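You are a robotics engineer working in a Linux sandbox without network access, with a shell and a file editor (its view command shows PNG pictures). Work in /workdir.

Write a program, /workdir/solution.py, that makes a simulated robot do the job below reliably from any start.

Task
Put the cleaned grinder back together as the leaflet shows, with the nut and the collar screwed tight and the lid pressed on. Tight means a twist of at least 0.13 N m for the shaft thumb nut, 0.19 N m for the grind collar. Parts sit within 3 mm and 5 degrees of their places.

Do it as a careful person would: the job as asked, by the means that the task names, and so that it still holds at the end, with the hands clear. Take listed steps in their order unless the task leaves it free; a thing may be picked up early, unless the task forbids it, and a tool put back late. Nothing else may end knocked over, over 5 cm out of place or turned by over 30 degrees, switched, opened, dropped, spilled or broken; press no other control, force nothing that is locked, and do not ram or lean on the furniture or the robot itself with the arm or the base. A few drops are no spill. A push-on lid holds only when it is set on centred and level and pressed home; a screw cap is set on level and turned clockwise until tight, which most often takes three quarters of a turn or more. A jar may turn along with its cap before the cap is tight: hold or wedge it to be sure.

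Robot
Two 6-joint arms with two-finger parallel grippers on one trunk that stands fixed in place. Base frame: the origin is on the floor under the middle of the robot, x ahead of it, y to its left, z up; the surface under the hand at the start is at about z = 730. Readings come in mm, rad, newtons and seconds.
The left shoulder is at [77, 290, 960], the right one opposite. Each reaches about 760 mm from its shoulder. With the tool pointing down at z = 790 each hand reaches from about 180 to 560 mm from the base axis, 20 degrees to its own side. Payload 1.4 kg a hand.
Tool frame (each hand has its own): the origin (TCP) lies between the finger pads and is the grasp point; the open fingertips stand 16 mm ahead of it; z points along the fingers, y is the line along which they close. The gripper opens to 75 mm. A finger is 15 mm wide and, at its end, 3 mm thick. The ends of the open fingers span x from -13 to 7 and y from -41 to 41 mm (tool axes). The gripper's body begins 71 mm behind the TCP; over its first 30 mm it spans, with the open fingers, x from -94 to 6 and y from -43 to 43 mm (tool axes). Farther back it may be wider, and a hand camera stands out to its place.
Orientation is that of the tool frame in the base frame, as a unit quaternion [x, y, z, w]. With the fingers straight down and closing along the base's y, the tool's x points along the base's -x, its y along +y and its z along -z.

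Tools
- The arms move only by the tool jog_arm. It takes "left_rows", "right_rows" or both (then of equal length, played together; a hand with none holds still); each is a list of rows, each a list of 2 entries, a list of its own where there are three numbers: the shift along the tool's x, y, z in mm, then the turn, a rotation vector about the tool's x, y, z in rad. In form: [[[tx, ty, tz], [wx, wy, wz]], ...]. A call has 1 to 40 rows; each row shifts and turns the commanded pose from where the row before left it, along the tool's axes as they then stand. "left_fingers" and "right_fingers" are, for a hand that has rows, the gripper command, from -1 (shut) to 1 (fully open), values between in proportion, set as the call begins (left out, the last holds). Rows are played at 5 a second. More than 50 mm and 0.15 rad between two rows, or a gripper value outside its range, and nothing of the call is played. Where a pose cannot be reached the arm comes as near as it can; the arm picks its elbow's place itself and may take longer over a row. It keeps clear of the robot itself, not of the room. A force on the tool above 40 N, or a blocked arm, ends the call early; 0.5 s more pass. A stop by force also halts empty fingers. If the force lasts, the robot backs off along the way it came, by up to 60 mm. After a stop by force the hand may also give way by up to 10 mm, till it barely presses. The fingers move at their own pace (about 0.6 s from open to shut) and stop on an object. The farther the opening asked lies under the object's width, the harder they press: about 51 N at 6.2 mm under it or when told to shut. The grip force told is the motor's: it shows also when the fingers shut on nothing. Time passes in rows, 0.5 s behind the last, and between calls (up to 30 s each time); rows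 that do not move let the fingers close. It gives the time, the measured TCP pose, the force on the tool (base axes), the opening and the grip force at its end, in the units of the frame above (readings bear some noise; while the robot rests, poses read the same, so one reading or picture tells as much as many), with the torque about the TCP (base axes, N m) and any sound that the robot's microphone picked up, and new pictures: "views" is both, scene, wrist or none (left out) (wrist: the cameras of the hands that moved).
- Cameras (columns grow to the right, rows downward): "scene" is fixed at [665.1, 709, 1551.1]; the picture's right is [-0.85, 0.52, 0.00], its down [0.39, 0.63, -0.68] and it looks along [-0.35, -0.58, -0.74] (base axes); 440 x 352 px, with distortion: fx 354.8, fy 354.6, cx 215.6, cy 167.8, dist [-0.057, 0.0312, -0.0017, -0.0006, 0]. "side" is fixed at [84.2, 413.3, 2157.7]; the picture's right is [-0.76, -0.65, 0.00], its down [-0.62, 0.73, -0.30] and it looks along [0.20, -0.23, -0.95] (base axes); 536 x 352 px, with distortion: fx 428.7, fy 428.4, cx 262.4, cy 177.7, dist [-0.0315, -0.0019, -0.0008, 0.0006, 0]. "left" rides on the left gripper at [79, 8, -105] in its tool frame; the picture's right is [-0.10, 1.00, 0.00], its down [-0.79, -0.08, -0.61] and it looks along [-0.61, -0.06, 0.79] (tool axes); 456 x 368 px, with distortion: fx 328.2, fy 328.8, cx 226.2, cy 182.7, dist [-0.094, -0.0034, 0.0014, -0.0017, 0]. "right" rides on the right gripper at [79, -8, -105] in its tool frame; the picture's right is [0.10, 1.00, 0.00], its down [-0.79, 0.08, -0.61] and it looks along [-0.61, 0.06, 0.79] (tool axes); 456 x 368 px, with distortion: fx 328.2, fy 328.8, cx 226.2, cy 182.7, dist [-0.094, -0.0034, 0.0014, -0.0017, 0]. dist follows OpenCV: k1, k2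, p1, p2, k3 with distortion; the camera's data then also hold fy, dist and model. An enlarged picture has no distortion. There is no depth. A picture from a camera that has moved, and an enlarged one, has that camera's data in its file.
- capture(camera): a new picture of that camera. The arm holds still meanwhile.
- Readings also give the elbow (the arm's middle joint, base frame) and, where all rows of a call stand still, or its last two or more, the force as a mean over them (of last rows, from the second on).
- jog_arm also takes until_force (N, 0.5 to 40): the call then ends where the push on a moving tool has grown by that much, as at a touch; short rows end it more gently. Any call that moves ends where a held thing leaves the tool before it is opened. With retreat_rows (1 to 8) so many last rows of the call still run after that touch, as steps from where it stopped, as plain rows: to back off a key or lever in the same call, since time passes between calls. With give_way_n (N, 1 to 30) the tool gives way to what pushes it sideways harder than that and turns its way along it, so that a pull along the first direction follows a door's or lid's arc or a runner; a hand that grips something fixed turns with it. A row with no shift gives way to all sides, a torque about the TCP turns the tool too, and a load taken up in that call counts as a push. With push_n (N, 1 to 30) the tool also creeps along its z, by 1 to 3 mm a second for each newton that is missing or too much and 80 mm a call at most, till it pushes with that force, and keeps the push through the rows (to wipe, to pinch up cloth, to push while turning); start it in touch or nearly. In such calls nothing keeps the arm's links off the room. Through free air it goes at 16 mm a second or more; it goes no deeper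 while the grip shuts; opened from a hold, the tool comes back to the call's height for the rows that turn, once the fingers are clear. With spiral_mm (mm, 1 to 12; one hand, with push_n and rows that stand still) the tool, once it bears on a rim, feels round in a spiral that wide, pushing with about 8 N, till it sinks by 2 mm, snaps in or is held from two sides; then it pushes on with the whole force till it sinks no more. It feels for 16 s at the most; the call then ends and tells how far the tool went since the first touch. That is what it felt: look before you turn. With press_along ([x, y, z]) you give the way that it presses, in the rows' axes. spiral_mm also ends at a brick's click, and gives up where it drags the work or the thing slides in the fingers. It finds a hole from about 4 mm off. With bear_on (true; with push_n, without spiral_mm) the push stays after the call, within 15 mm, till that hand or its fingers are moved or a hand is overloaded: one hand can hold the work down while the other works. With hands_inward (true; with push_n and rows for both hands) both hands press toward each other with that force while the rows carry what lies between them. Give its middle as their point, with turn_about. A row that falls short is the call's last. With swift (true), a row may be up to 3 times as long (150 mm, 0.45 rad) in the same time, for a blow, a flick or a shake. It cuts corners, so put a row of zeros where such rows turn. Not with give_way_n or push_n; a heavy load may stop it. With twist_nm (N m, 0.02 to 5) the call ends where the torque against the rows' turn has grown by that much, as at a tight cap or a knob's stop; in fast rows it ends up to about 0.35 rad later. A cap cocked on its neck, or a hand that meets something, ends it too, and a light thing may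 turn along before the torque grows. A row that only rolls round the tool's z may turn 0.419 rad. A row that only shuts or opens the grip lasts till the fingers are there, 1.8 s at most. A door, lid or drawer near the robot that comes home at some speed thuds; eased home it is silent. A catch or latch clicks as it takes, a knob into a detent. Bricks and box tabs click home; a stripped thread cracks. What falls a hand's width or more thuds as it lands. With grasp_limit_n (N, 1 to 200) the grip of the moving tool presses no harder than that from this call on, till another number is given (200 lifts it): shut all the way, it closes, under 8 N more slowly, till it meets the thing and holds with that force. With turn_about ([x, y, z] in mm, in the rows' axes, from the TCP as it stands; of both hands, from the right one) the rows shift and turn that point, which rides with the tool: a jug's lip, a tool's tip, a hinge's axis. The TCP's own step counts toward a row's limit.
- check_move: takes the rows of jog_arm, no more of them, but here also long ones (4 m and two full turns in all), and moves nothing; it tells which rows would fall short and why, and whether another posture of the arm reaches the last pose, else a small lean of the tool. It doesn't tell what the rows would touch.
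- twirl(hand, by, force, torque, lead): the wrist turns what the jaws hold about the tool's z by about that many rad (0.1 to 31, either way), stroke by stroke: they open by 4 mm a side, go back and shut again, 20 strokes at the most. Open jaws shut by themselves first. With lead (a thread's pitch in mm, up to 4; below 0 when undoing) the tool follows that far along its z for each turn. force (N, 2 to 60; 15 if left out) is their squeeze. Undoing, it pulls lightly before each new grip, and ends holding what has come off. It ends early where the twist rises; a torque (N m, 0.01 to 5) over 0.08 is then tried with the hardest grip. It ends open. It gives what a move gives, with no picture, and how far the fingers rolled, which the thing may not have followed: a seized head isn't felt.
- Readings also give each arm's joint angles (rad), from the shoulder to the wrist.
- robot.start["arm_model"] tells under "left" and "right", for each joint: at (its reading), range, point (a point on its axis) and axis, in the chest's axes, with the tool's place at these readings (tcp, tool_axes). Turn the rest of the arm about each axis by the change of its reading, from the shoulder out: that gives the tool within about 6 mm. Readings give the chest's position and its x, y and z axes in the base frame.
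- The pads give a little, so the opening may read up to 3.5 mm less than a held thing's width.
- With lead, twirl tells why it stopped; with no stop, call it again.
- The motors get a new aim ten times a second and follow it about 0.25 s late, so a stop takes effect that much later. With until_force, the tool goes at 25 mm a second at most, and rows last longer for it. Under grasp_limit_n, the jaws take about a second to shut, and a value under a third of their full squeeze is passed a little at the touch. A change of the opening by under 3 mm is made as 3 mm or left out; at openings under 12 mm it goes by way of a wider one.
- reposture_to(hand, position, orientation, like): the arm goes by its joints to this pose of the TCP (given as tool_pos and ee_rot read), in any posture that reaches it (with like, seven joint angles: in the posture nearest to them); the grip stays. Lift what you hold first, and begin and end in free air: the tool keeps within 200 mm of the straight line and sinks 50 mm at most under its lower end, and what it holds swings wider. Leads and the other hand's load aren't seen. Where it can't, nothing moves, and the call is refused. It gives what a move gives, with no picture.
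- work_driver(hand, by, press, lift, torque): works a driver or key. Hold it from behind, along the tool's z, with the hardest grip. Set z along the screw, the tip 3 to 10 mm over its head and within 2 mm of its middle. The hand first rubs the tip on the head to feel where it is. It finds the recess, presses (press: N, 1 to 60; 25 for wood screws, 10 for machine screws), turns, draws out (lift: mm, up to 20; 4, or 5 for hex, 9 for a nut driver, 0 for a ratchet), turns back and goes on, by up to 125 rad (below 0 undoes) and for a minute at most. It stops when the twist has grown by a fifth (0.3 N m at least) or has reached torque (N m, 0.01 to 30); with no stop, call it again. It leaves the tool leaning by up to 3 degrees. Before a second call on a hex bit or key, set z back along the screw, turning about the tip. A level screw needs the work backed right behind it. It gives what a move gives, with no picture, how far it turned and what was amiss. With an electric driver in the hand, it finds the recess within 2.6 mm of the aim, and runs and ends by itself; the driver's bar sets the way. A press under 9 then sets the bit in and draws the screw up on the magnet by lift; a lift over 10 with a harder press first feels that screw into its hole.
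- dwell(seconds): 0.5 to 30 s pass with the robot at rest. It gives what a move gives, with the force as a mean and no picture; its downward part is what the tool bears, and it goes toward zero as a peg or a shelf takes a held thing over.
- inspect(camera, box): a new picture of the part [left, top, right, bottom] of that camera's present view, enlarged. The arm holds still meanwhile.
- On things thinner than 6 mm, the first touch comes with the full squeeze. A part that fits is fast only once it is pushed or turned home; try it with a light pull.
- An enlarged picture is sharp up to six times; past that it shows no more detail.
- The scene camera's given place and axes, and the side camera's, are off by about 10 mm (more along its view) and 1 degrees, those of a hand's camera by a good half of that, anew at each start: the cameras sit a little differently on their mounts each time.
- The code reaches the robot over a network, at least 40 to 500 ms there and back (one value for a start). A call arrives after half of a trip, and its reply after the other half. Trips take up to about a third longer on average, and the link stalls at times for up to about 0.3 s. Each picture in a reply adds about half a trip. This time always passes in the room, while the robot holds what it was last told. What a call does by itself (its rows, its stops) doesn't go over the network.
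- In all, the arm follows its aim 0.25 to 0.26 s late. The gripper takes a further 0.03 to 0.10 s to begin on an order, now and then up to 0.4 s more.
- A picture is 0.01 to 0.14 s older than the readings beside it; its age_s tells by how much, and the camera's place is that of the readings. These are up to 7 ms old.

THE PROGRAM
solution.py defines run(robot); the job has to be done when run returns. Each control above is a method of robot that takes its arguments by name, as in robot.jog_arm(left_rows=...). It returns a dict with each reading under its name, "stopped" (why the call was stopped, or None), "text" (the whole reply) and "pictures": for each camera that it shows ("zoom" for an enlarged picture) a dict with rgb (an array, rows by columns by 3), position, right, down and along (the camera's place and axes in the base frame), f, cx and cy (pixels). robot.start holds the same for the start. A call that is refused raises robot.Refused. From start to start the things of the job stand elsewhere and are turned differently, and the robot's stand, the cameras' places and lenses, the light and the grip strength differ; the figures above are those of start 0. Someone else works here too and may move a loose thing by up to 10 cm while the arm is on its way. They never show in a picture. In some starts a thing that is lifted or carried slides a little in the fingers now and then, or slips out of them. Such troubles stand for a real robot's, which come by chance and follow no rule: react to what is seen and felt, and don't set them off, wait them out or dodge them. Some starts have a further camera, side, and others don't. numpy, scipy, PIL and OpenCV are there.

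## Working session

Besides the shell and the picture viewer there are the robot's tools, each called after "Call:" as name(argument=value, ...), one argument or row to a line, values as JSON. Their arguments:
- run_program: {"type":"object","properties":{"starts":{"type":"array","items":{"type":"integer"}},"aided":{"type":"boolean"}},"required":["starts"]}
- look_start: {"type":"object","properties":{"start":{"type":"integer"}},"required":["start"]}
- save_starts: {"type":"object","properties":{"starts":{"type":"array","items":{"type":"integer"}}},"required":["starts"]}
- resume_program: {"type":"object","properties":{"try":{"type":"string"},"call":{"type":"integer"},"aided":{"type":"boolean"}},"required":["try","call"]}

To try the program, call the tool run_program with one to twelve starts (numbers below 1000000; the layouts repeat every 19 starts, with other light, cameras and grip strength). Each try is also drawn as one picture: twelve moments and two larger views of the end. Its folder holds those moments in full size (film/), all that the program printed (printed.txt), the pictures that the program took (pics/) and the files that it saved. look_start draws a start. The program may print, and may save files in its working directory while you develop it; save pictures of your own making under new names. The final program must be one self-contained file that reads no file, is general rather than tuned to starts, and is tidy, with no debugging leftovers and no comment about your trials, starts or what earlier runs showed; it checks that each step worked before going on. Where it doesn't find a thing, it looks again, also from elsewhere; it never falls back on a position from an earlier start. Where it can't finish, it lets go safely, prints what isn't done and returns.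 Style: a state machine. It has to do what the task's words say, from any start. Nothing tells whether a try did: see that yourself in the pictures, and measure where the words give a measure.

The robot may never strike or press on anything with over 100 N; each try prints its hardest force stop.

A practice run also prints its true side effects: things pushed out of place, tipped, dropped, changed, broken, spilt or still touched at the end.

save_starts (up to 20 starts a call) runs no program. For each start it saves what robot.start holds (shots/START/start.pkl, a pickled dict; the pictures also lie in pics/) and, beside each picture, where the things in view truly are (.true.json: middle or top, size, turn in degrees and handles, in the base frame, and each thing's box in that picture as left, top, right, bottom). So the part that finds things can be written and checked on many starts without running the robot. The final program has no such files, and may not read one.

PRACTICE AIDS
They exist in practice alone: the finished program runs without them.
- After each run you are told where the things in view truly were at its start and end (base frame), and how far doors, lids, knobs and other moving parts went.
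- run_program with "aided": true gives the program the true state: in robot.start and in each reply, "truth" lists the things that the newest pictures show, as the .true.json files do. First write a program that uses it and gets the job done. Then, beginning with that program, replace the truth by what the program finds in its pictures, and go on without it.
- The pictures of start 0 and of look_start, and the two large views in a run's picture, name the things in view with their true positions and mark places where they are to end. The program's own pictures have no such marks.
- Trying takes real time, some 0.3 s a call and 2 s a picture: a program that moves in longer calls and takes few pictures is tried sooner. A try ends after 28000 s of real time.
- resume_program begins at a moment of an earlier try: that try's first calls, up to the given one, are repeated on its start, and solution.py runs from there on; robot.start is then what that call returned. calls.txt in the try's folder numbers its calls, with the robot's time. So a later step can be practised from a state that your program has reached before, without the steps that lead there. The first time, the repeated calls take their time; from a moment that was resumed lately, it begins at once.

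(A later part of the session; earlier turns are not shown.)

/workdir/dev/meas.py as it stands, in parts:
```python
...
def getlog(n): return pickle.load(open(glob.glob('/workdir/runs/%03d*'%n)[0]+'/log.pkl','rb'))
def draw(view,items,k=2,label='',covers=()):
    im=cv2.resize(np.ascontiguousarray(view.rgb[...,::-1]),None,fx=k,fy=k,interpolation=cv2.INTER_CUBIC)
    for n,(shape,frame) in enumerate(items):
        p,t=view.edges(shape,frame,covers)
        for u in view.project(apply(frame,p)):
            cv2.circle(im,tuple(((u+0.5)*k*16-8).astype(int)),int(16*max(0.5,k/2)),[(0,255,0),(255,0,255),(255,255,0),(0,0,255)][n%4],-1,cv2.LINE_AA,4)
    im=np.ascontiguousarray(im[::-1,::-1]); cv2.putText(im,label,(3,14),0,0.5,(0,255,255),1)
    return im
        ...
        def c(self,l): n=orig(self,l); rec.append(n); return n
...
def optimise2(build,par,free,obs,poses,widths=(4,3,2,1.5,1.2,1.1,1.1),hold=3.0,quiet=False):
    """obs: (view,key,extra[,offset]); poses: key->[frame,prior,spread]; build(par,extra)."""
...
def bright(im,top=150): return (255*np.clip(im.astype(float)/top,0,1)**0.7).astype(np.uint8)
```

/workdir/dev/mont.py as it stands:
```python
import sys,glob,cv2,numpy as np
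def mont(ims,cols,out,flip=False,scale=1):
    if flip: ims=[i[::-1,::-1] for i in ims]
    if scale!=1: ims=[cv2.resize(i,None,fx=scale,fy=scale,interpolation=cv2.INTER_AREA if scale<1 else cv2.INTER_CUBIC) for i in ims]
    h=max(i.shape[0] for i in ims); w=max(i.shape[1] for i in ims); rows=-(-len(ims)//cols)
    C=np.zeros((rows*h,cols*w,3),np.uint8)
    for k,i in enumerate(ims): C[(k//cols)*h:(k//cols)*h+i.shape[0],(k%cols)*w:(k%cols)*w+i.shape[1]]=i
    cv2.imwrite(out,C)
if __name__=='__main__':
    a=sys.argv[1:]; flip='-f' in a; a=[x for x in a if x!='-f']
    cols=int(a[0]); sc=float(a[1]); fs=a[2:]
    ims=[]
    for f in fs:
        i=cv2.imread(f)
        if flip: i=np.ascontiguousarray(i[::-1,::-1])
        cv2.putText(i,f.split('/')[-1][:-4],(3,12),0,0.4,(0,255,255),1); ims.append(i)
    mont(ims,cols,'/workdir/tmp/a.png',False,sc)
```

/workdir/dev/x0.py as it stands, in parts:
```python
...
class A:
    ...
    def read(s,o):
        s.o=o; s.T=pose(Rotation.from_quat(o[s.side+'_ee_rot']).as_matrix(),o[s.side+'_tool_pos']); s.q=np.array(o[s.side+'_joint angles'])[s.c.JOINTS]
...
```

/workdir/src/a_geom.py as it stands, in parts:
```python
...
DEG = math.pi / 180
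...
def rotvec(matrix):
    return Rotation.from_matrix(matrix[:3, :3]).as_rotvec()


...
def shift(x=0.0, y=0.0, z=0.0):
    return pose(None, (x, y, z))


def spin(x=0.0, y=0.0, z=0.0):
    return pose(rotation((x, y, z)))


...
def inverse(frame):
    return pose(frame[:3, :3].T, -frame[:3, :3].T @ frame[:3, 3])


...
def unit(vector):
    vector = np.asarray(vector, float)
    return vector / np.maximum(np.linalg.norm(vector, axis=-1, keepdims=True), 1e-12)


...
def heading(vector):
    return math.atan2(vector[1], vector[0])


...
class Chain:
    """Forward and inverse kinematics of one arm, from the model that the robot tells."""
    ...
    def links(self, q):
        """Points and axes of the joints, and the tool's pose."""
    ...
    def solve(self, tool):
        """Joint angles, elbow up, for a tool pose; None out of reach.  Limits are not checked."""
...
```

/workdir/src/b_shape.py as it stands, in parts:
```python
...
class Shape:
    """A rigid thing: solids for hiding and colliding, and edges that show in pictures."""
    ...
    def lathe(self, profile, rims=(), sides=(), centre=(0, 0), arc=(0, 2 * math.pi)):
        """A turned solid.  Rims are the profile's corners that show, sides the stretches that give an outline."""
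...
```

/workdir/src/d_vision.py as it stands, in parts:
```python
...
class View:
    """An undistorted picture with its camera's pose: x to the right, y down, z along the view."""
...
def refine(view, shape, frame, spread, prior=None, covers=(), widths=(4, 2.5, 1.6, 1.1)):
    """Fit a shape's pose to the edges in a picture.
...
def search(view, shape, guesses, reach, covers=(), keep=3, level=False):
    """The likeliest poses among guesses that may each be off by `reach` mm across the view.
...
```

```bash
cd /workdir; cat > dev/t.py <<'E'
exec(open('/workdir/dev/meas.py').read())
rec=pickle.load(open('runs/011_start7/rec.pkl','rb'))
d=pickle.load(open('/workdir/shots/0/start.pkl','rb')); c=Chain(d['arm_model']['left'],np.array([0,0,960.]))
np.set_printoptions(precision=1,suppress=True,linewidth=200)
X=[];Y=[];q0=None
for r in rec:
    qc=c.solve(r['cmd']); q=c.solve(r['T']); P,A,T=c.links(q)
    if r['tag']=='go' or q0 is None: q0=qc
    tau=np.array([A[j]@(np.cross((T[:3,3]-P[j])/1000,r['F'])+r['M']) for j in range(6)])
    print('%-7s'%r['tag'],'cmd',((qc-q0)*1000).round(),'q',((q-q0)*1000).round(),'lag',((qc-q)*1000).round(),'tau',(tau*100).round())
    if r['tag']=='stair0' : X.append(qc-q);Y.append(tau)
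X=np.array(X);Y=np.array(Y)
for j in range(6): print(j,np.polyfit(X[:,j],Y[:,j],1).tolist())
E
python3 dev/t.py
```

```text
start   cmd [0. 0. 0. 0. 0. 0.] q [0. 0. 0. 0. 0. 0.] lag [0. 0. 0. 0. 0. 0.] tau [-17.  -4.  28.  29.  14.  -5.]
repost  cmd [0. 0. 0. 0. 0. 0.] q [-0.  0. -0.  0.  0. -0.] lag [ 0. -0.  0. -0. -0.  0.] tau [ 6.  4. -1. -4. -3. -2.]
go      cmd [0. 0. 0. 0. 0. 0.] q [ 4. -5.  4. -3.  1.  5.] lag [-4.  5. -4.  3. -1. -5.] tau [ 6. 34. 70. 50. -5.  5.]
stair0  cmd [2. 4. 3. 3. 3. 3.] q [ 3. -0. -2.  2.  0.  4.] lag [-1.  4.  5.  1.  3. -1.] tau [  34.  -42. -102.  -79.  -16.    7.]
stair0  cmd [4. 8. 6. 6. 6. 6.] q [6. 3. 2. 4. 4. 6.] lag [-2.  5.  4.  2.  2.  0.] tau [-15. -15. -23. -14.  10.  -6.]
stair0  cmd [ 6. 12.  9.  9.  9.  9.] q [8. 8. 8. 7. 7. 5.] lag [-2.  4.  1.  2.  2.  4.] tau [ 5.  3.  7.  2. -1. -4.]
stair0  cmd [ 8. 16. 12. 12. 12. 12.] q [ 8.  9.  9.  9. 10. 12.] lag [-0.  7.  2.  3.  2.  0.] tau [-18.   8.  -7. -16.   8.  -5.]
stair0  cmd [10. 20. 15. 15. 15. 15.] q [ 6. 14. 16.  9. 12. 11.] lag [ 4.  6. -1.  6.  3.  4.] tau [11.  2. 47. 49. -7.  3.]
stair0  cmd [12. 24. 18. 18. 18. 18.] q [ 9. 17. 22. 12. 15. 13.] lag [ 3.  7. -4.  6.  3.  5.] tau [ -2. -37. -32.  -5.   4.  -2.]
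stair0  cmd [14. 28. 21. 21. 21. 21.] q [11. 18. 27. 14. 17. 14.] lag [ 3. 10. -6.  7.  4.  7.] tau [-13. -25. -22.  -7.   4.  -2.]
stair0  cmd [16. 32. 24. 24. 24. 24.] q [13. 24. 30. 19. 20. 19.] lag [ 3.  8. -6.  5.  4.  5.] tau [  3. -13.  32.  46.   0.  -2.]
stair0  cmd [14. 28. 21. 21. 21. 21.] q [12. 26. 24. 22. 18. 17.] lag [ 2.  2. -4. -1.  3.  4.] tau [-11.  39.  74.  48.   5.  -4.]
stair0  cmd [12. 24. 18. 18. 18. 18.] q [13. 26. 25. 16. 19. 19.] lag [-1. -2. -7.  2. -1. -1.] tau [ -9. -13.  12.  23.   3.  -1.]
stair0  cmd [10. 20. 15. 15. 15. 15.] q [13. 26. 23. 18. 19. 19.] lag [-3. -6. -8. -3. -4. -4.] tau [-17.  31.  50.  31.   7.  -6.]
stair0  cmd [ 8. 16. 12. 12. 12. 12.] q [10. 22. 11. 17. 15. 17.] lag [-2. -6.  1. -5. -3. -5.] tau [-12.  47.  77.  49.   3.  -2.]
stair0  cmd [ 6. 12.  9.  9.  9.  9.] q [ 8. 15. 14. 10. 14. 18.] lag [-2. -3. -5. -1. -5. -9.] tau [12. 10. 40. 35. -5.  4.]
stair0  cmd [4. 8. 6. 6. 6. 6.] q [ 7. 13. 10.  9.  9.  6.] lag [-3. -5. -4. -3. -3. -0.] tau [ 23.   2. -14. -15.  -8.   4.]
stair0  cmd [2. 4. 3. 3. 3. 3.] q [6. 9. 5. 8. 7. 8.] lag [-4. -5. -2. -5. -4. -5.] tau [ 28.   1. -73. -81. -18.   6.]
stair0  cmd [ 0.  0. -0. -0.  0.  0.] q [ 1. 10. -4.  9.  3.  2.] lag [ -1. -10.   4.  -9.  -3.  -2.] tau [ 13.  23.   4. -12.  -3.   1.]
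stair0  cmd [-2. -4. -3. -3. -3. -3.] q [-2.  6. -3.  5.  0. -1.] lag [  0. -10.   0.  -8.  -3.  -2.] tau [-14.  18.   4. -12.   4.   5.]
stair0  cmd [-4. -8. -6. -6. -6. -6.] q [ -7. -11.   2.  -8.  -6.  -5.] lag [ 3.  3. -8.  2.  0. -1.] tau [ 13.   0. -72. -79.  -4.   5.]
stair0  cmd [ -6. -12.  -9.  -9.  -9.  -9.] q [ -5. -12.  -4. -11.  -4.  -3.] lag [-1.  0. -5.  2. -5. -6.] tau [  6.   8. -65. -75.  -2.  -0.]
stair0  cmd [ -8. -16. -12. -12. -12. -12.] q [ -6. -15.  -7. -13. -11. -13.] lag [-2. -1. -5.  1. -1.  1.] tau [ 38. -10.  31.  43. -14.   2.]
stair0  cmd [-10. -20. -15. -15. -15. -15.] q [ -7. -14. -17. -10.  -8. -12.] lag [-3. -6.  1. -5. -7. -3.] tau [15. -1.  2.  5. -7. -0.]
stair0  cmd [-12. -24. -18. -18. -18. -18.] q [-12. -19. -14. -17. -14. -15.] lag [-0. -5. -5. -1. -4. -3.] tau [ -2. -21.   4.  19.   3.  -2.]
stair0  cmd [-14. -28. -21. -21. -21. -21.] q [-14. -22. -16. -20. -17. -17.] lag [ 0. -6. -5. -1. -4. -4.] tau [-4. 42. 30.  3.  3.  2.]
stair0  cmd [-16. -32. -24. -24. -24. -24.] q [-17. -22. -26. -19. -22. -27.] lag [  1. -10.   2.  -5.  -2.   3.] tau [-21.   5.  14.  12.  11.  -4.]
stair0  cmd [-14. -28. -21. -21. -21. -21.] q [-15. -23. -25. -19. -22. -27.] lag [ 1. -5.  4. -2.  1.  6.] tau [13. 15. 18. 10. -8.  4.]
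stair0  cmd [-12. -24. -18. -18. -18. -18.] q [-18. -26. -11. -26. -20. -20.] lag [ 6.  2. -7.  8.  2.  2.] tau [ -7. -20. -21.  -5.   6.  -1.]
stair0  cmd [-10. -20. -15. -15. -15. -15.] q [-12. -27. -10. -19. -17. -19.] lag [ 2.  7. -5.  4.  2.  4.] tau [ -6. -32. -47. -26.   5.  -4.]
stair0  cmd [ -8. -16. -12. -12. -12. -12.] q [-12. -16. -18.  -8. -16. -16.] lag [ 4.  1.  6. -4.  4.  4.] tau [  5. -19. -82. -71.  -2.  -1.]
stair0  cmd [ -6. -12.  -9.  -9.  -9.  -9.] q [-13. -15.  -2. -14. -12. -18.] lag [ 7.  3. -7.  5.  3.  9.] tau [23.  3. 80. 81. -9.  6.]
stair0  cmd [-4. -8. -6. -6. -6. -6.] q [-12. -11.  -4.  -7. -10. -17.] lag [ 8.  4. -2.  1.  4. 11.] tau [ 35.  53. 116.  85. -15.   3.]
stair0  cmd [-2. -4. -3. -3. -3. -3.] q [-10.  -8.   0.  -4.  -8.  -8.] lag [ 8.  5. -3.  0.  5.  5.] tau [-19.  54. 106.  76.   9.   2.]
stair0  cmd [ 0.  0. -0. -0.  0.  0.] q [-4. -8.  2. -3. -2. -3.] lag [ 4.  8. -2.  3.  2.  3.] tau [-27.  54. 114.  81.  12.  -6.]
uni0    cmd [ 0.  0. -0. -0.  0.  0.] q [-4. -7. -5.  1. -4. -4.] lag [ 4.  7.  5. -1.  4.  4.] tau [-45. -34. -45. -22.  21.  -6.]
dwell0  cmd [ 0.  0. -0. -0.  0.  0.] q [-4. -8. -3. -0. -4. -4.] lag [4. 8. 3. 0. 4. 4.] tau [-24.  -8. -12.  -5.   9.  -2.]
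uni0    cmd [ 0.  0. -0. -0.  0.  0.] q [2. 6. 3. 6. 3. 3.] lag [-2. -6. -3. -6. -3. -3.] tau [ 26.  -9. -17. -10. -16.   4.]
dwell0  cmd [ 0.  0. -0. -0.  0.  0.] q [2. 6. 4. 5. 3. 3.] lag [-2. -6. -4. -5. -3. -3.] tau [-7.  5.  9.  7.  4.  3.]
uni0    cmd [ 0.  0. -0. -0.  0.  0.] q [-3. -5. -6. -2. -3. -4.] lag [3. 5. 6. 2. 3. 4.] tau [  5. -56. -15.  27.  -1.   1.]
dwell0  cmd [ 0.  0. -0. -0.  0.  0.] q [-3. -5. -6. -2. -3. -4.] lag [3. 5. 6. 2. 3. 4.] tau [-37.  20.  19.   5.  17.  -7.]
uni0    cmd [ 0.  0. -0. -0.  0.  0.] q [3. 5. 9. 0. 7. 7.] lag [-3. -5. -9. -0. -7. -7.] tau [-28.  35.   8. -18.  11.   0.]
dwell0  cmd [ 0.  0. -0. -0.  0.  0.] q [3. 5. 9. 0. 7. 7.] lag [-3. -5. -9. -0. -7. -7.] tau [-13.  -4. -12. -10.   4.   1.]
repost  cmd [ 0.  0. -0. -0.  0.  0.] q [3. 5. 9. 0. 7. 7.] lag [-3. -5. -9. -0. -7. -7.] tau [ 11.   3. -20. -25.  -2.   3.]
uni0    cmd [ 0.  0. -0. -0.  0.  0.] q [-3. -5. -7. -0. -8. -3.] lag [3. 5. 6. 0. 8. 3.] tau [ 12. -17. -19.  -9.  -6.   0.]
uni0    cmd [ 0.  0. -0. -0.  0.  0.] q [4. 9. 4. 1. 3. 5.] lag [-4. -9. -5. -1. -3. -5.] tau [ 13.  11. -13. -24.  -7.   4.]
go      cmd [0. 0. 0. 0. 0. 0.] q [  6. -10.  -7.  17.  -1.  -2.] lag [ -6.  10.   7. -17.   1.   2.] tau [ -9. -61. -43. -13.   2.  -2.]
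stair1  cmd [2. 4. 3. 3. 3. 3.] q [  5. -10.  -3.  10.  -3.   0.] lag [-3. 15.  6. -7.  6.  3.] tau [ -25. -112.  -60.  -10.    1.   -2.]
stair1  cmd [4. 8. 6. 6. 6. 6.] q [ 6. -9. -3. 12.  0.  2.] lag [-2. 17.  9. -6.  6.  4.] tau [   9. -184. -151.  -61.   -7.   -4.]
stair1  cmd [ 7. -8.  2.  9. -3.  3.] q [ 7. -8.  2.  9. -3.  3.] lag [0. 0. 0. 0. 0. 0.] tau [ 36. -22.  33.  36. -15.   2.]
stair1  cmd [ 8. 16. 12. 12. 12. 12.] q [ 7.  1.  6.  7.  6. 17.] lag [ 1. 15.  6.  5.  6. -5.] tau [ -18. -184.  -45.   28.  -19.    2.]
stair1  cmd [10. 20. 15. 15. 15. 15.] q [ 9. 12. 10.  8. 13. 21.] lag [ 1.  8.  5.  7.  2. -6.] tau [  25. -208.    6.   79.  -28.    5.]
stair1  cmd [12. 24. 18. 18. 18. 18.] q [10. 18. 11. 13. 17. 25.] lag [ 2.  6.  7.  5.  1. -7.] tau [ 17. -75.  11.  35. -16.  -0.]
stair1  cmd [14. 28. 21. 21. 21. 21.] q [10. 34. 31. 14. 20. 24.] lag [  4.  -6. -11.   7.   1.  -3.] tau [ 23.   3. 100.  86. -16.   6.]
stair1  cmd [16. 32. 24. 24. 24. 24.] q [13. 34. 34. 14. 29. 28.] lag [  3.  -2. -10.  10.  -5.  -4.] tau [ -61. -123.  -66.  -13.   12.   -9.]
stair1  cmd [14. 28. 21. 21. 21. 21.] q [13. 38. 28. 21. 31. 28.] lag [  1. -10.  -7.  -0. -10.  -7.] tau [-8.  2. 86. 75.  1. -6.]
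stair1  cmd [12. 38. 28. 22. 31. 29.] q [12. 38. 28. 22. 31. 29.] lag [0. 0. 0. 0. 0. 0.] tau [-40.   1.  40.  33.  10.  -3.]
stair1  cmd [10. 20. 15. 15. 15. 15.] q [11. 36. 19. 18. 16. 14.] lag [ -1. -16.  -4.  -3.  -1.   1.] tau [ 3. 49. 92. 60. -3.  3.]
stair1  cmd [ 8. 16. 12. 12. 12. 12.] q [10. 28. 18.  7. 17. 10.] lag [ -2. -12.  -6.   5.  -5.   2.] tau [21. 68. 84. 43. -6.  3.]
stair1  cmd [ 6. 12.  9.  9.  9.  9.] q [ 8. 25.  6. 10. 10.  4.] lag [ -2. -13.   3.  -1.  -1.   5.] tau [  58.  -53. -114.  -76.  -17.    3.]
stair1  cmd [4. 8. 6. 6. 6. 6.] q [ 6. 27. -1. 13.  7.  3.] lag [ -2. -19.   7.  -7.  -1.   3.] tau [ 1.  4. 23. 18.  0.  2.]
stair1  cmd [2. 4. 3. 3. 3. 3.] q [ 7. 21. -4.  9.  9.  5.] lag [ -5. -17.   7.  -6.  -6.  -2.] tau [ 18.   6. -23. -23.  -5.   2.]
stair1  cmd [-0.  0. -0. -0. -0. -0.] q [ 2. 19. -5.  2.  0. -4.] lag [ -2. -19.   4.  -2.  -0.   4.] tau [ 73.  30.  30.  14. -24.   8.]
stair1  cmd [-2. -4. -3. -3. -3. -3.] q [ 2. 11. -7. -7. -0. -2.] lag [ -4. -14.   3.   4.  -3.  -1.] tau [ 29. -48. -52. -25.  -8.   2.]
stair1  cmd [-4. -8. -6. -6. -6. -6.] q [ -4.   6.  -5. -10.  -5.  -4.] lag [  0. -14.  -1.   4.  -1.  -2.] tau [16. 59. 39. 13. -5.  1.]
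stair1  cmd [ -6. -12.  -9.  -9.  -9.  -9.] q [ -3.   4. -17.  -8.  -9.  -8.] lag [ -3. -16.   7.  -1.   0.  -1.] tau [-14. -14. -83. -65.   2.  -3.]
stair1  cmd [ -8. -16. -12. -12. -12. -12.] q [ -7.  -2. -13. -15. -13. -19.] lag [ -1. -14.   1.   3.   1.   7.] tau [ 64.  20. -22. -27. -20.   7.]
stair1  cmd [-10. -20. -15. -15. -15. -15.] q [ -8.  -6. -15. -14. -15. -17.] lag [ -2. -14.   0.  -1.  -0.   2.] tau [-39.  21.  20.  11.   7.   1.]
stair1  cmd [-12. -24. -18. -18. -18. -18.] q [-13. -11. -18. -18. -20. -25.] lag [  1. -13.  -0.  -0.   2.   7.] tau [-12. -15. -79. -61.   6.  -2.]
stair1  cmd [-14. -28. -21. -21. -21. -21.] q [-14. -13. -26. -17. -21. -25.] lag [  0. -15.   5.  -4.   0.   4.] tau [   2.   -4. -105.  -87.    2.    2.]
stair1  cmd [-16. -32. -24. -24. -24. -24.] q [-14. -18. -23. -25. -22. -24.] lag [ -2. -14.  -1.   1.  -2.   0.] tau [ 56. -26. -41. -26. -18.   3.]
stair1  cmd [-14. -28. -21. -21. -21. -21.] q [-13. -21. -20. -28. -22. -23.] lag [-1. -7. -1.  7.  1.  2.] tau [ 11. -42. -66. -42.  -2.   0.]
stair1  cmd [-12. -24. -18. -18. -18. -18.] q [-12. -21. -19. -20. -23. -26.] lag [-0. -3.  1.  2.  5.  8.] tau [ 10.  23.  -8. -18.  -2.  -1.]
stair1  cmd [-10. -20. -15. -15. -15. -15.] q [-13. -18. -21. -19. -23. -25.] lag [ 3. -1.  6.  4.  8. 10.] tau [-40. -13. -15.  -8.  13.  -7.]
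stair1  cmd [ -8. -16. -12. -12. -12. -12.] q [-10. -15. -18. -16. -13. -19.] lag [ 2. -1.  6.  4.  1.  7.] tau [ 28. -47. -28.  -7.  -8.   1.]
stair1  cmd [ -6. -12.  -9.  -9.  -9.  -9.] q [ -9. -10. -17. -11. -16. -18.] lag [ 3. -2.  7.  2.  7.  9.] tau [-22. -42. -80. -53.   9.  -2.]
stair1  cmd [-4. -8. -6. -6. -6. -6.] q [ -9.  -6. -15.  -4. -13. -19.] lag [ 5. -2.  9. -2.  7. 13.] tau [ 54.  -1.  10.   8. -19.   5.]
stair1  cmd [-2. -4. -3. -3. -3. -3.] q [ -9.  -8.   7. -18. -11.  -9.] lag [  7.   4. -10.  15.   8.   6.] tau [-11.  62. 123.  82.   4.  -2.]
stair1  cmd [-0.  0. -0. -0. -0. -0.] q [ -3.  -4.   2. -11.  -3. -10.] lag [ 3.  4. -2. 11.  3. 10.] tau [-22.  24.  83.  65.   3.  -2.]
uni1    cmd [-0.  0. -0. -0. -0. -0.] q [ -4.  -4.  -1. -10.  -6.  -6.] lag [ 4.  4.  1. 10.  6.  6.] tau [-11. -30. -61. -42.   2.  -0.]
dwell1  cmd [-0.  0. -0. -0. -0. -0.] q [ -4.  -4.   1. -12.  -7.  -6.] lag [ 4.  4. -1. 12.  7.  6.] tau [-33. -13.  -3.   2.  12.  -5.]
uni1    cmd [-0.  0. -0. -0. -0. -0.] q [ 1. 12.  3. -4. -2. -2.] lag [ -1. -11.  -3.   4.   2.   2.] tau [  8. -46. -86. -56.  -5.  -4.]
dwell1  cmd [-0.  0. -0. -0. -0. -0.] q [ 1. 12.  3. -5. -2. -3.] lag [ -1. -12.  -3.   5.   2.   3.] tau [ 31.  54.  38.  13. -10.   4.]
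uni1    cmd [-0.  0. -0. -0. -0. -0.] q [ -5.  -4.   0. -10.  -3.  -8.] lag [ 5.  4. -0.  9.  3.  8.] tau [-28.  62. 141.  99.   3.   6.]
dwell1  cmd [-0.  0. -0. -0. -0. -0.] q [-5. -4.  1. -6. -5. -7.] lag [ 5.  4. -2.  6.  5.  7.] tau [-18.  14.  30.  20.   8.  -4.]
uni1    cmd [-0.  0. -0. -0. -0. -0.] q [ 3. 11.  6. -7.  2.  2.] lag [ -3. -10.  -6.   7.  -2.  -2.] tau [-10.  61.  75.  41.   2.   0.]
dwell1  cmd [-0.  0. -0. -0. -0. -0.] q [ 1. 10.  5. -6.  2.  3.] lag [ -1. -10.  -6.   6.  -2.  -3.] tau [-10.  -3. -16. -14.   3.  -0.]
repost  cmd [-0.  0. -0. -0. -0. -0.] q [ 1.  4.  6. -7.  1.  1.] lag [-1. -4. -6.  7. -1. -1.] tau [ 26.  -4. -80. -66.  -4.  -1.]
uni1    cmd [-0.  0. -0. -0. -0. -0.] q [-4. -6.  3. -6. -4. -0.] lag [ 4.  6. -3.  6.  4.  0.] tau [-42. -34. -22.  -8.  12.  -5.]
uni1    cmd [-0.  0. -0. -0. -0. -0.] q [ 2. 12. -4. 10.  2.  1.] lag [ -2. -12.   3. -10.  -2.  -1.] tau [ 15.   2. -13. -10.  -3.  -2.]
0 [-6.286077508939353, 0.031068316777936474]
1 [-11.935219415794847, 0.056840279212236264]
2 [-24.92533165899719, 0.04010459915099161]
3 [16.066397419101573, 0.058936569082001074]
4 [2.563456835740272, -0.006749129808621577]
5 [-0.5863261536625438, 0.0006897916759307383]
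```

```bash
cd /workdir; cat > dev/t.py <<'E'
exec(open('/workdir/dev/meas.py').read())
rec=pickle.load(open('runs/011_start7/rec.pkl','rb'))
d=pickle.load(open('/workdir/shots/0/start.pkl','rb')); c=Chain(d['arm_model']['left'],np.array([0,0,960.]))
np.set_printoptions(precision=1,suppress=True,linewidth=200)
q0=None
for r in rec[2:62]:
    qc=c.solve(r['cmd']); q=r['q']
    if r['tag']=='go' or q0 is None: q0=qc
    print('%-7s'%r['tag'],'cmd',((qc-q0)*1000).round().astype(int)[1],'q',((q-q0)*1000).round().astype(int),'lag',((qc-q)*1000).round().astype(int),'err',r['T'][:3,3]-r['cmd'][:3,3],rotvec(r['T']@inverse(r['cmd']))*1000,r['F'],r['t'])
E
python3 dev/t.py
```

```text
go      cmd 0 q [ 3 -5  4 -3  0  5] lag [-3  5 -4  3  0 -5] err [-0.9 -1.3  0.9] [-0.8 -3.9  1.3] [-2.2, 0.7, -1.0] 4.8
stair0  cmd 4 q [ 3 -1 -1  1  0  3] lag [-1  6  4  2  3  0] err [ 0.8 -1.4  2.4] [-6.8 -7.9  0.3] [2.8, -2.3, 1.2] 5.6
stair0  cmd 8 q [7 2 3 4 3 5] lag [-3  7  3  2  3  1] err [ 0.7 -1.6  2.6] [-6.2 -9.2 -2.6] [0.8, 0.2, 0.4] 6.5
stair0  cmd 12 q [ 8  8 10  6  7  5] lag [-2  5 -1  3  2  4] err [ 0.5 -1.1  1.6] [-4.8 -6.4 -5.5] [-0.3, 0.1, -0.2] 7.3
stair0  cmd 16 q [ 8  9 10  8 10 12] lag [0 8 2 4 2 0] err [ 1.1 -0.9  2.9] [ -6.9 -11.2  -0.6] [0.7, 0.3, -0.3] 8.2
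stair0  cmd 20 q [ 5 13 18  8 12 10] lag [ 5  8 -3  7  3  5] err [1.5 0.6 1.5] [-7.5 -8.   0.6] [-2.0, 0.5, 0.0] 9.2
stair0  cmd 24 q [ 8 18 20 13 16 14] lag [ 4  7 -2  5  2  4] err [0.8 0.4 1.5] [-6.7 -7.1 -2.2] [0.5, -0.1, 1.1] 10.0
stair0  cmd 28 q [10 20 25 16 17 16] lag [ 4  9 -4  5  4  5] err [0.7 0.6 1.7] [-8.3 -7.8 -3. ] [0.4, 0.2, 0.6] 10.9
stair0  cmd 32 q [12 23 29 20 19 17] lag [ 4 10 -5  4  5  7] err [0.3 0.7 1.4] [-7.  -4.9 -1.7] [-1.6, 0.7, 0.5] 11.8
stair0  cmd 28 q [12 25 25 22 19 17] lag [ 2  4 -4 -1  2  4] err [-0.6  0.9  0.1] [-1.9  3.1 -0.9] [-2.0, 1.3, -1.1] 12.6
stair0  cmd 24 q [12 25 25 15 19 17] lag [ 0  0 -7  3 -1  1] err [-1.   0.4 -1.9] [ 3.9  5.  -0.2] [-0.7, 0.6, 0.4] 13.5
stair0  cmd 20 q [12 23 25 16 19 19] lag [ -2  -2 -10  -1  -4  -4] err [-2.5  0.6 -3.2] [10.9 12.8  0.6] [-1.1, 1.1, -0.8] 14.3
stair0  cmd 16 q [10 23 10 18 16 17] lag [-2 -6  2 -6 -4 -5] err [-1.2  0.2 -1.6] [7.3 8.4 3.4] [-1.9, 1.2, -1.2] 15.2
stair0  cmd 12 q [ 7 16 11 11 12 16] lag [-1 -3 -2 -2 -3 -7] err [-1.2  0.2 -1.9] [7.9 5.2 6.6] [-1.6, 0.3, -0.3] 16.1
stair0  cmd 8 q [ 7 13 11  9  9  9] lag [-3 -4 -5 -3 -3 -3] err [-1.9  0.2 -2.5] [ 8.  10.4 -2.6] [0.4, -0.9, 0.0] 17.0
stair0  cmd 4 q [ 7 11  4  9  7  5] lag [-5 -6 -1 -6 -4 -2] err [-1.9 -0.3 -2. ] [8.9 9.3 0.3] [2.7, -2.1, -0.1] 17.9
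stair0  cmd 0 q [ 0  9 -4  9  3  2] lag [ 0 -8  4 -9 -3 -2] err [-1.1  0.6 -2.4] [ 8.7 12.5  1.3] [0.3, -0.5, -0.6] 18.8
stair0  cmd -4 q [-2  6 -4  6  0  0] lag [ 0 -9  1 -9 -3 -3] err [-1.5  1.3 -3.2] [10.3 15.4  2.3] [0.3, 0.1, -0.6] 19.6
stair0  cmd -8 q [ -6 -10   1  -8  -5  -5] lag [ 2  3 -7  2 -1 -1] err [-0.8  1.2 -0.6] [0.5 2.3 3.3] [2.8, -1.7, 0.0] 20.5
stair0  cmd -12 q [ -4 -13  -4 -11  -4  -4] lag [-2  2 -5  2 -5 -5] err [-0.6  0.2 -1.1] [5.1 0.5 4.5] [2.9, -1.4, -0.1] 21.4
stair0  cmd -16 q [ -6 -15  -6 -15 -11 -12] lag [-2  0 -6  3 -1  0] err [-0.9 -0.  -1.5] [ 2.8  4.2 -2.7] [-1.9, -0.2, 0.3] 22.3
stair0  cmd -20 q [ -9 -15 -13 -11  -9 -12] lag [-1 -4 -2 -4 -6 -3] err [-0.8  0.5 -1.5] [10.1  6.1  0.5] [-0.2, -0.3, 0.1] 23.1
stair0  cmd -24 q [-13 -20 -13 -18 -14 -16] lag [ 1 -3 -5  0 -4 -2] err [-0.9  0.8 -2.6] [7.1 8.  3.5] [-0.7, 0.4, 0.5] 24.0
stair0  cmd -28 q [-14 -22 -17 -18 -18 -17] lag [ 0 -5 -4 -3 -3 -4] err [-0.9  1.1 -3.1] [8.1 9.2 4.7] [-0.1, 0.1, -1.1] 24.9
stair0  cmd -32 q [-18 -22 -25 -18 -23 -28] lag [ 2 -9  1 -6 -1  4] err [-0.2  1.  -2.9] [ 7.3 10.5 -2.4] [-0.2, 0.7, -0.1] 25.7
stair0  cmd -28 q [-16 -24 -24 -18 -23 -26] lag [ 2 -3  3 -3  2  5] err [ 0.6  0.3 -0.8] [ 0.9  2.3 -5.5] [-0.5, -0.2, -0.4] 26.6
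stair0  cmd -24 q [-18 -24 -13 -24 -19 -19] lag [ 6  1 -5  6  1  1] err [ 1.1  1.5 -1. ] [-3.1 -2.1  3.5] [0.5, 0.0, 0.7] 27.5
stair0  cmd -20 q [-13 -24 -15 -15 -19 -19] lag [3 5 0 0 4 4] err [0.2 0.6 1.4] [-4.4 -5.3 -1.6] [1.3, -0.3, 1.0] 28.4
stair0  cmd -16 q [-13 -17 -17  -8 -16 -17] lag [ 5  2  5 -4  4  5] err [0.6 0.8 1.6] [-4.3 -0.4 -0.8] [3.0, -1.4, 0.8] 29.4
stair0  cmd -12 q [-13 -15  -1 -15 -12 -17] lag [ 7  4 -8  6  3  8] err [ 0.6  2.3 -0.7] [-3.1  0.1 -1.9] [-3.6, 0.8, -0.3] 30.3
stair0  cmd -8 q [-11 -12  -4  -6 -11 -16] lag [ 7  5 -2  0  5 10] err [0.8 2.6 0.9] [-4.2 -0.9 -3. ] [-3.9, 0.7, -1.6] 31.3
stair0  cmd -4 q [ -9 -10   3  -6  -7  -7] lag [ 7  7 -6  3  4  4] err [0.4 2.3 0.9] [-5.1  0.2  2.3] [-2.9, 1.7, -1.5] 32.1
stair0  cmd 0 q [-4 -8  1 -3 -2 -5] lag [ 4  9 -1  3  2  5] err [0.7 1.1 2.3] [-5.5 -7.   1.3] [-3.1, 2.2, -1.6] 33.0
uni0    cmd 0 q [-4 -6 -4  1 -4 -5] lag [ 4  7  4 -1  4  5] err [1.2 0.5 3.5] [-7.9 -8.6 -0.7] [1.5, 0.7, 1.0] 35.1
dwell0  cmd 0 q [-4 -6 -4  2 -4 -5] lag [ 4  7  4 -2  4  5] err [1.1 0.6 3.3] [-7.9 -8.6 -0.7] [0.6, 0.4, 0.3] 36.2
uni0    cmd 0 q [1 4 6 4 3 3] lag [-1 -3 -6 -4 -3 -3] err [-2.   0.5 -2.6] [ 8.7 12.5  1.3] [0.2, -0.9, 0.3] 38.3
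dwell0  cmd 0 q [1 4 6 4 2 3] lag [-1 -3 -6 -4 -2 -3] err [-2.   0.6 -2.7] [ 8.7 12.5  1.3] [-0.2, 0.2, -0.1] 39.5
uni0    cmd 0 q [-4 -3 -8 -1 -4 -5] lag [4 4 8 1 4 5] err [2.  0.1 2.9] [ -8.3 -10.6  -0.7] [-0.8, 0.2, 1.6] 41.5
dwell0  cmd 0 q [-4 -5 -8 -1 -4 -5] lag [4 6 8 1 4 5] err [2.  0.  2.9] [ -8.3 -10.6  -0.7] [0.1, 1.1, -0.6] 42.7
uni0    cmd 0 q [ 3  6 10  1  7  7] lag [ -3  -5 -10  -1  -7  -7] err [-1.9  0.5 -3.6] [12.2  9.8  3.2] [0.8, 0.4, -1.0] 44.8
dwell0  cmd 0 q [ 3  6 10  1  7  7] lag [ -3  -5 -10  -1  -7  -7] err [-1.9  0.5 -3.6] [12.2  9.8  3.2] [0.5, 0.1, 0.1] 45.9
repost  cmd 0 q [ 3  6 10  1  7  7] lag [ -3  -5 -10  -1  -7  -7] err [-1.9  0.5 -3.6] [12.2  9.8  3.2] [0.8, -0.7, -0.1] 46.8
uni0    cmd 0 q [-2 -6 -4 -3 -7 -4] lag [2 7 4 3 7 4] err [ 1.3 -0.7  3.2] [-11.8  -7.8  -0.7] [0.2, -0.4, 0.4] 49.2
uni0    cmd 0 q [ 5 11  3  2  3  3] lag [ -5 -10  -3  -2  -3  -3] err [-1.6 -0.5 -4.2] [ 8.7 12.5  1.3] [0.6, -0.7, -0.4] 51.7
go      cmd 0 q [ 6 -9 -7 15 -1 -1] lag [ -6   9   7 -15   1   1] err [-0.4 -3.4  6. ] [ 0.5 -0.4 -8.2] [0.2, 0.2, 1.2] 54.4
stair1  cmd 4 q [ 6 -9 -4 12 -3  0] lag [ -4  14   7 -10   6   3] err [ 1.8 -2.6  8.7] [ -2.2 -13.   -9.1] [-0.6, 0.5, 2.3] 55.3
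stair1  cmd 8 q [ 6 -9 -4 13 -1  2] lag [-2 18 10 -8  7  4] err [ 3.5 -1.7 11.3] [ -1.1 -20.6  -8.7] [1.3, 0.0, 3.3] 56.2
stair1  cmd -8 q [ 6 -6  0 10 -3  2] lag [ 0 -1  2 -1  0  1] err [0. 0. 0.] [0. 0. 0.] [-2.1, -0.7, 0.8] 57.0
stair1  cmd 16 q [ 8  1  5  6  8 18] lag [ 0 16  7  5  4 -6] err [ 4.8 -0.4 10.3] [ -6.3 -26.3   2.3] [-3.3, 0.4, 4.2] 58.0
stair1  cmd 20 q [10 10 14  3 13 21] lag [ 0 11  1 11  2 -6] err [4.1 0.  6.3] [ -4.  -20.    5.2] [-6.1, -0.6, 5.3] 58.9
stair1  cmd 24 q [10 19 12 12 18 25] lag [ 2  6  6  5  0 -7] err [3.9 0.6 5.6] [ -3.6 -17.4   7.5] [-2.6, -0.3, 2.0] 59.8
stair1  cmd 28 q [10 34 31 13 20 25] lag [  4  -5 -10   7   1  -4] err [-2.8  1.6 -5.9] [-2.5  9.9  5.9] [-4.1, -0.6, 1.1] 60.7
stair1  cmd 32 q [13 36 29 17 29 28] lag [ 3 -3 -5  6 -5 -4] err [-1.3  2.2 -3.2] [1.7 1.7 9.3] [-0.6, 1.3, 2.5] 61.5
stair1  cmd 28 q [13 40 26 22 31 28] lag [  1 -11  -5  -2 -10  -7] err [-4.   1.6 -7.4] [ 4.1 18.1 11.9] [-3.5, 0.1, 1.0] 62.6
stair1  cmd 38 q [11 38 26 24 29 28] lag [ 1  0  1 -2  2  1] err [0. 0. 0.] [0. 0. 0.] [-1.7, 0.7, 0.4] 63.5
stair1  cmd 20 q [11 38 17 19 17 14] lag [ -1 -17  -2  -5  -2   1] err [ -4.2  -0.7 -10. ] [-0.1 23.7 -1.9] [-2.6, -0.2, -0.3] 64.3
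stair1  cmd 16 q [10 29 14 10 17  9] lag [ -2 -12  -2   1  -5   3] err [-2.2 -0.1 -7.6] [ 4.8 13.  -0.6] [-1.8, -0.5, -1.0] 65.2
stair1  cmd 12 q [ 8 26  5  8 10  6] lag [ -2 -13   4   0  -1   3] err [-0.8 -0.6 -5.8] [ 3.1 11.  -5.3] [3.6, -0.9, 0.3] 66.2
stair1  cmd 8 q [ 6 26  0 10  8  6] lag [ -2 -17   6  -5  -2   0] err [-1.5 -1.  -8.1] [ 1.5 18.6 -3.7] [-0.9, -0.1, 0.1] 67.0
stair1  cmd 4 q [ 6 20 -2  8  8  4] lag [ -4 -15   5  -6  -5  -1] err [-1.2 -1.6 -7.2] [ 3.1 16.7  0.9] [1.2, -0.3, -0.4] 67.9
```

```bash
cd /workdir; cat > dev/m_chute.py <<'E'
exec(open('/workdir/dev/meas.py').read())
def chute(p,extra=None):
    S=Shape(1.0)
    S.lathe([(p['ri'],0),(p['r'],0),(p['r'],p['zc']),(p['rc'],p['zt']),(0,p['zt']),(0,25),(p['ri'],25)],rims=(0,1,2,3),sides=(1,))
    S.box((p['x0'],p['x1']),(-p['w'],p['w']),(p['z0'],p['z1']))
    if extra: S.box((p['t0'],p['t1']),(-p['tw'],p['tw']),(p['tz'],p['z0']))
    return S
par=dict(ri=8,r=11,zc=38,rc=9,zt=40,x0=-39,x1=-7,w=10,z0=26,z1=40,t0=-38,t1=-33,tw=8,tz=12)
if __name__=='__main__':
    log=getlog(9); obs=[]; poses={}; S=chute(par)
    for i in range(19,32,2):
        v=View(log[i]['pic']); F=shift(444,210,741)
        g=search(v,S,[shift(*(unit(F[:3,3]-v.eye)*d))@F@spin(z=y*DEG)@shift(14,0,0) for d in (-20,-10,0,10,20) for y in range(0,360,10)],25,keep=5)
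        f=max([refine(v,S,x,[20,20,20,.1,.1,.2],widths=(12,8,5,3,2)) for x in g],key=lambda f:f.score); print(f.frame[:3,3],heading(f.frame[:3,0])/DEG)
        obs.append((v,i,None)); poses[i]=[f.frame,f.frame,[20,20,20,.1,.1,.2]]
    par=optimise2(chute,par,'zc rc zt x0 x1 w z0 z1'.split(),obs,poses,widths=(10,8,6,5,4,3,2,2,1.5),hold=2)
    ims=[]
    for v,k,x in obs: v.rgb=bright(v.rgb,200); ims.append(draw(v,[(chute(par),poses[k][0])],1))
    mont(ims,4,'tmp/a.png')
E
python3 dev/m_chute.py
```

```text
[429.47 204.3  747.35] -175.43344497268873
[429.25 209.7  747.99] -176.3727498092723
[431.56 214.43 748.14] -176.5847653311103
[432.74 211.08 749.08] -177.00013621636361
[431.15 200.44 747.34] -177.80540529790457
[434.03 203.54 747.81] -177.16100936892548
[429.84 216.29 745.77] -177.286914397438
scores [0.73 0.74 0.78 0.77 0.79 0.83 0.83]
zc=37.67(0.10) rc=9.18(0.02) zt=39.91(0.10) x0=-39.61(0.06) x1=-6.28(0.04) w=10.64(0.02) z0=26.02(0.09) z1=39.68(0.09)
```

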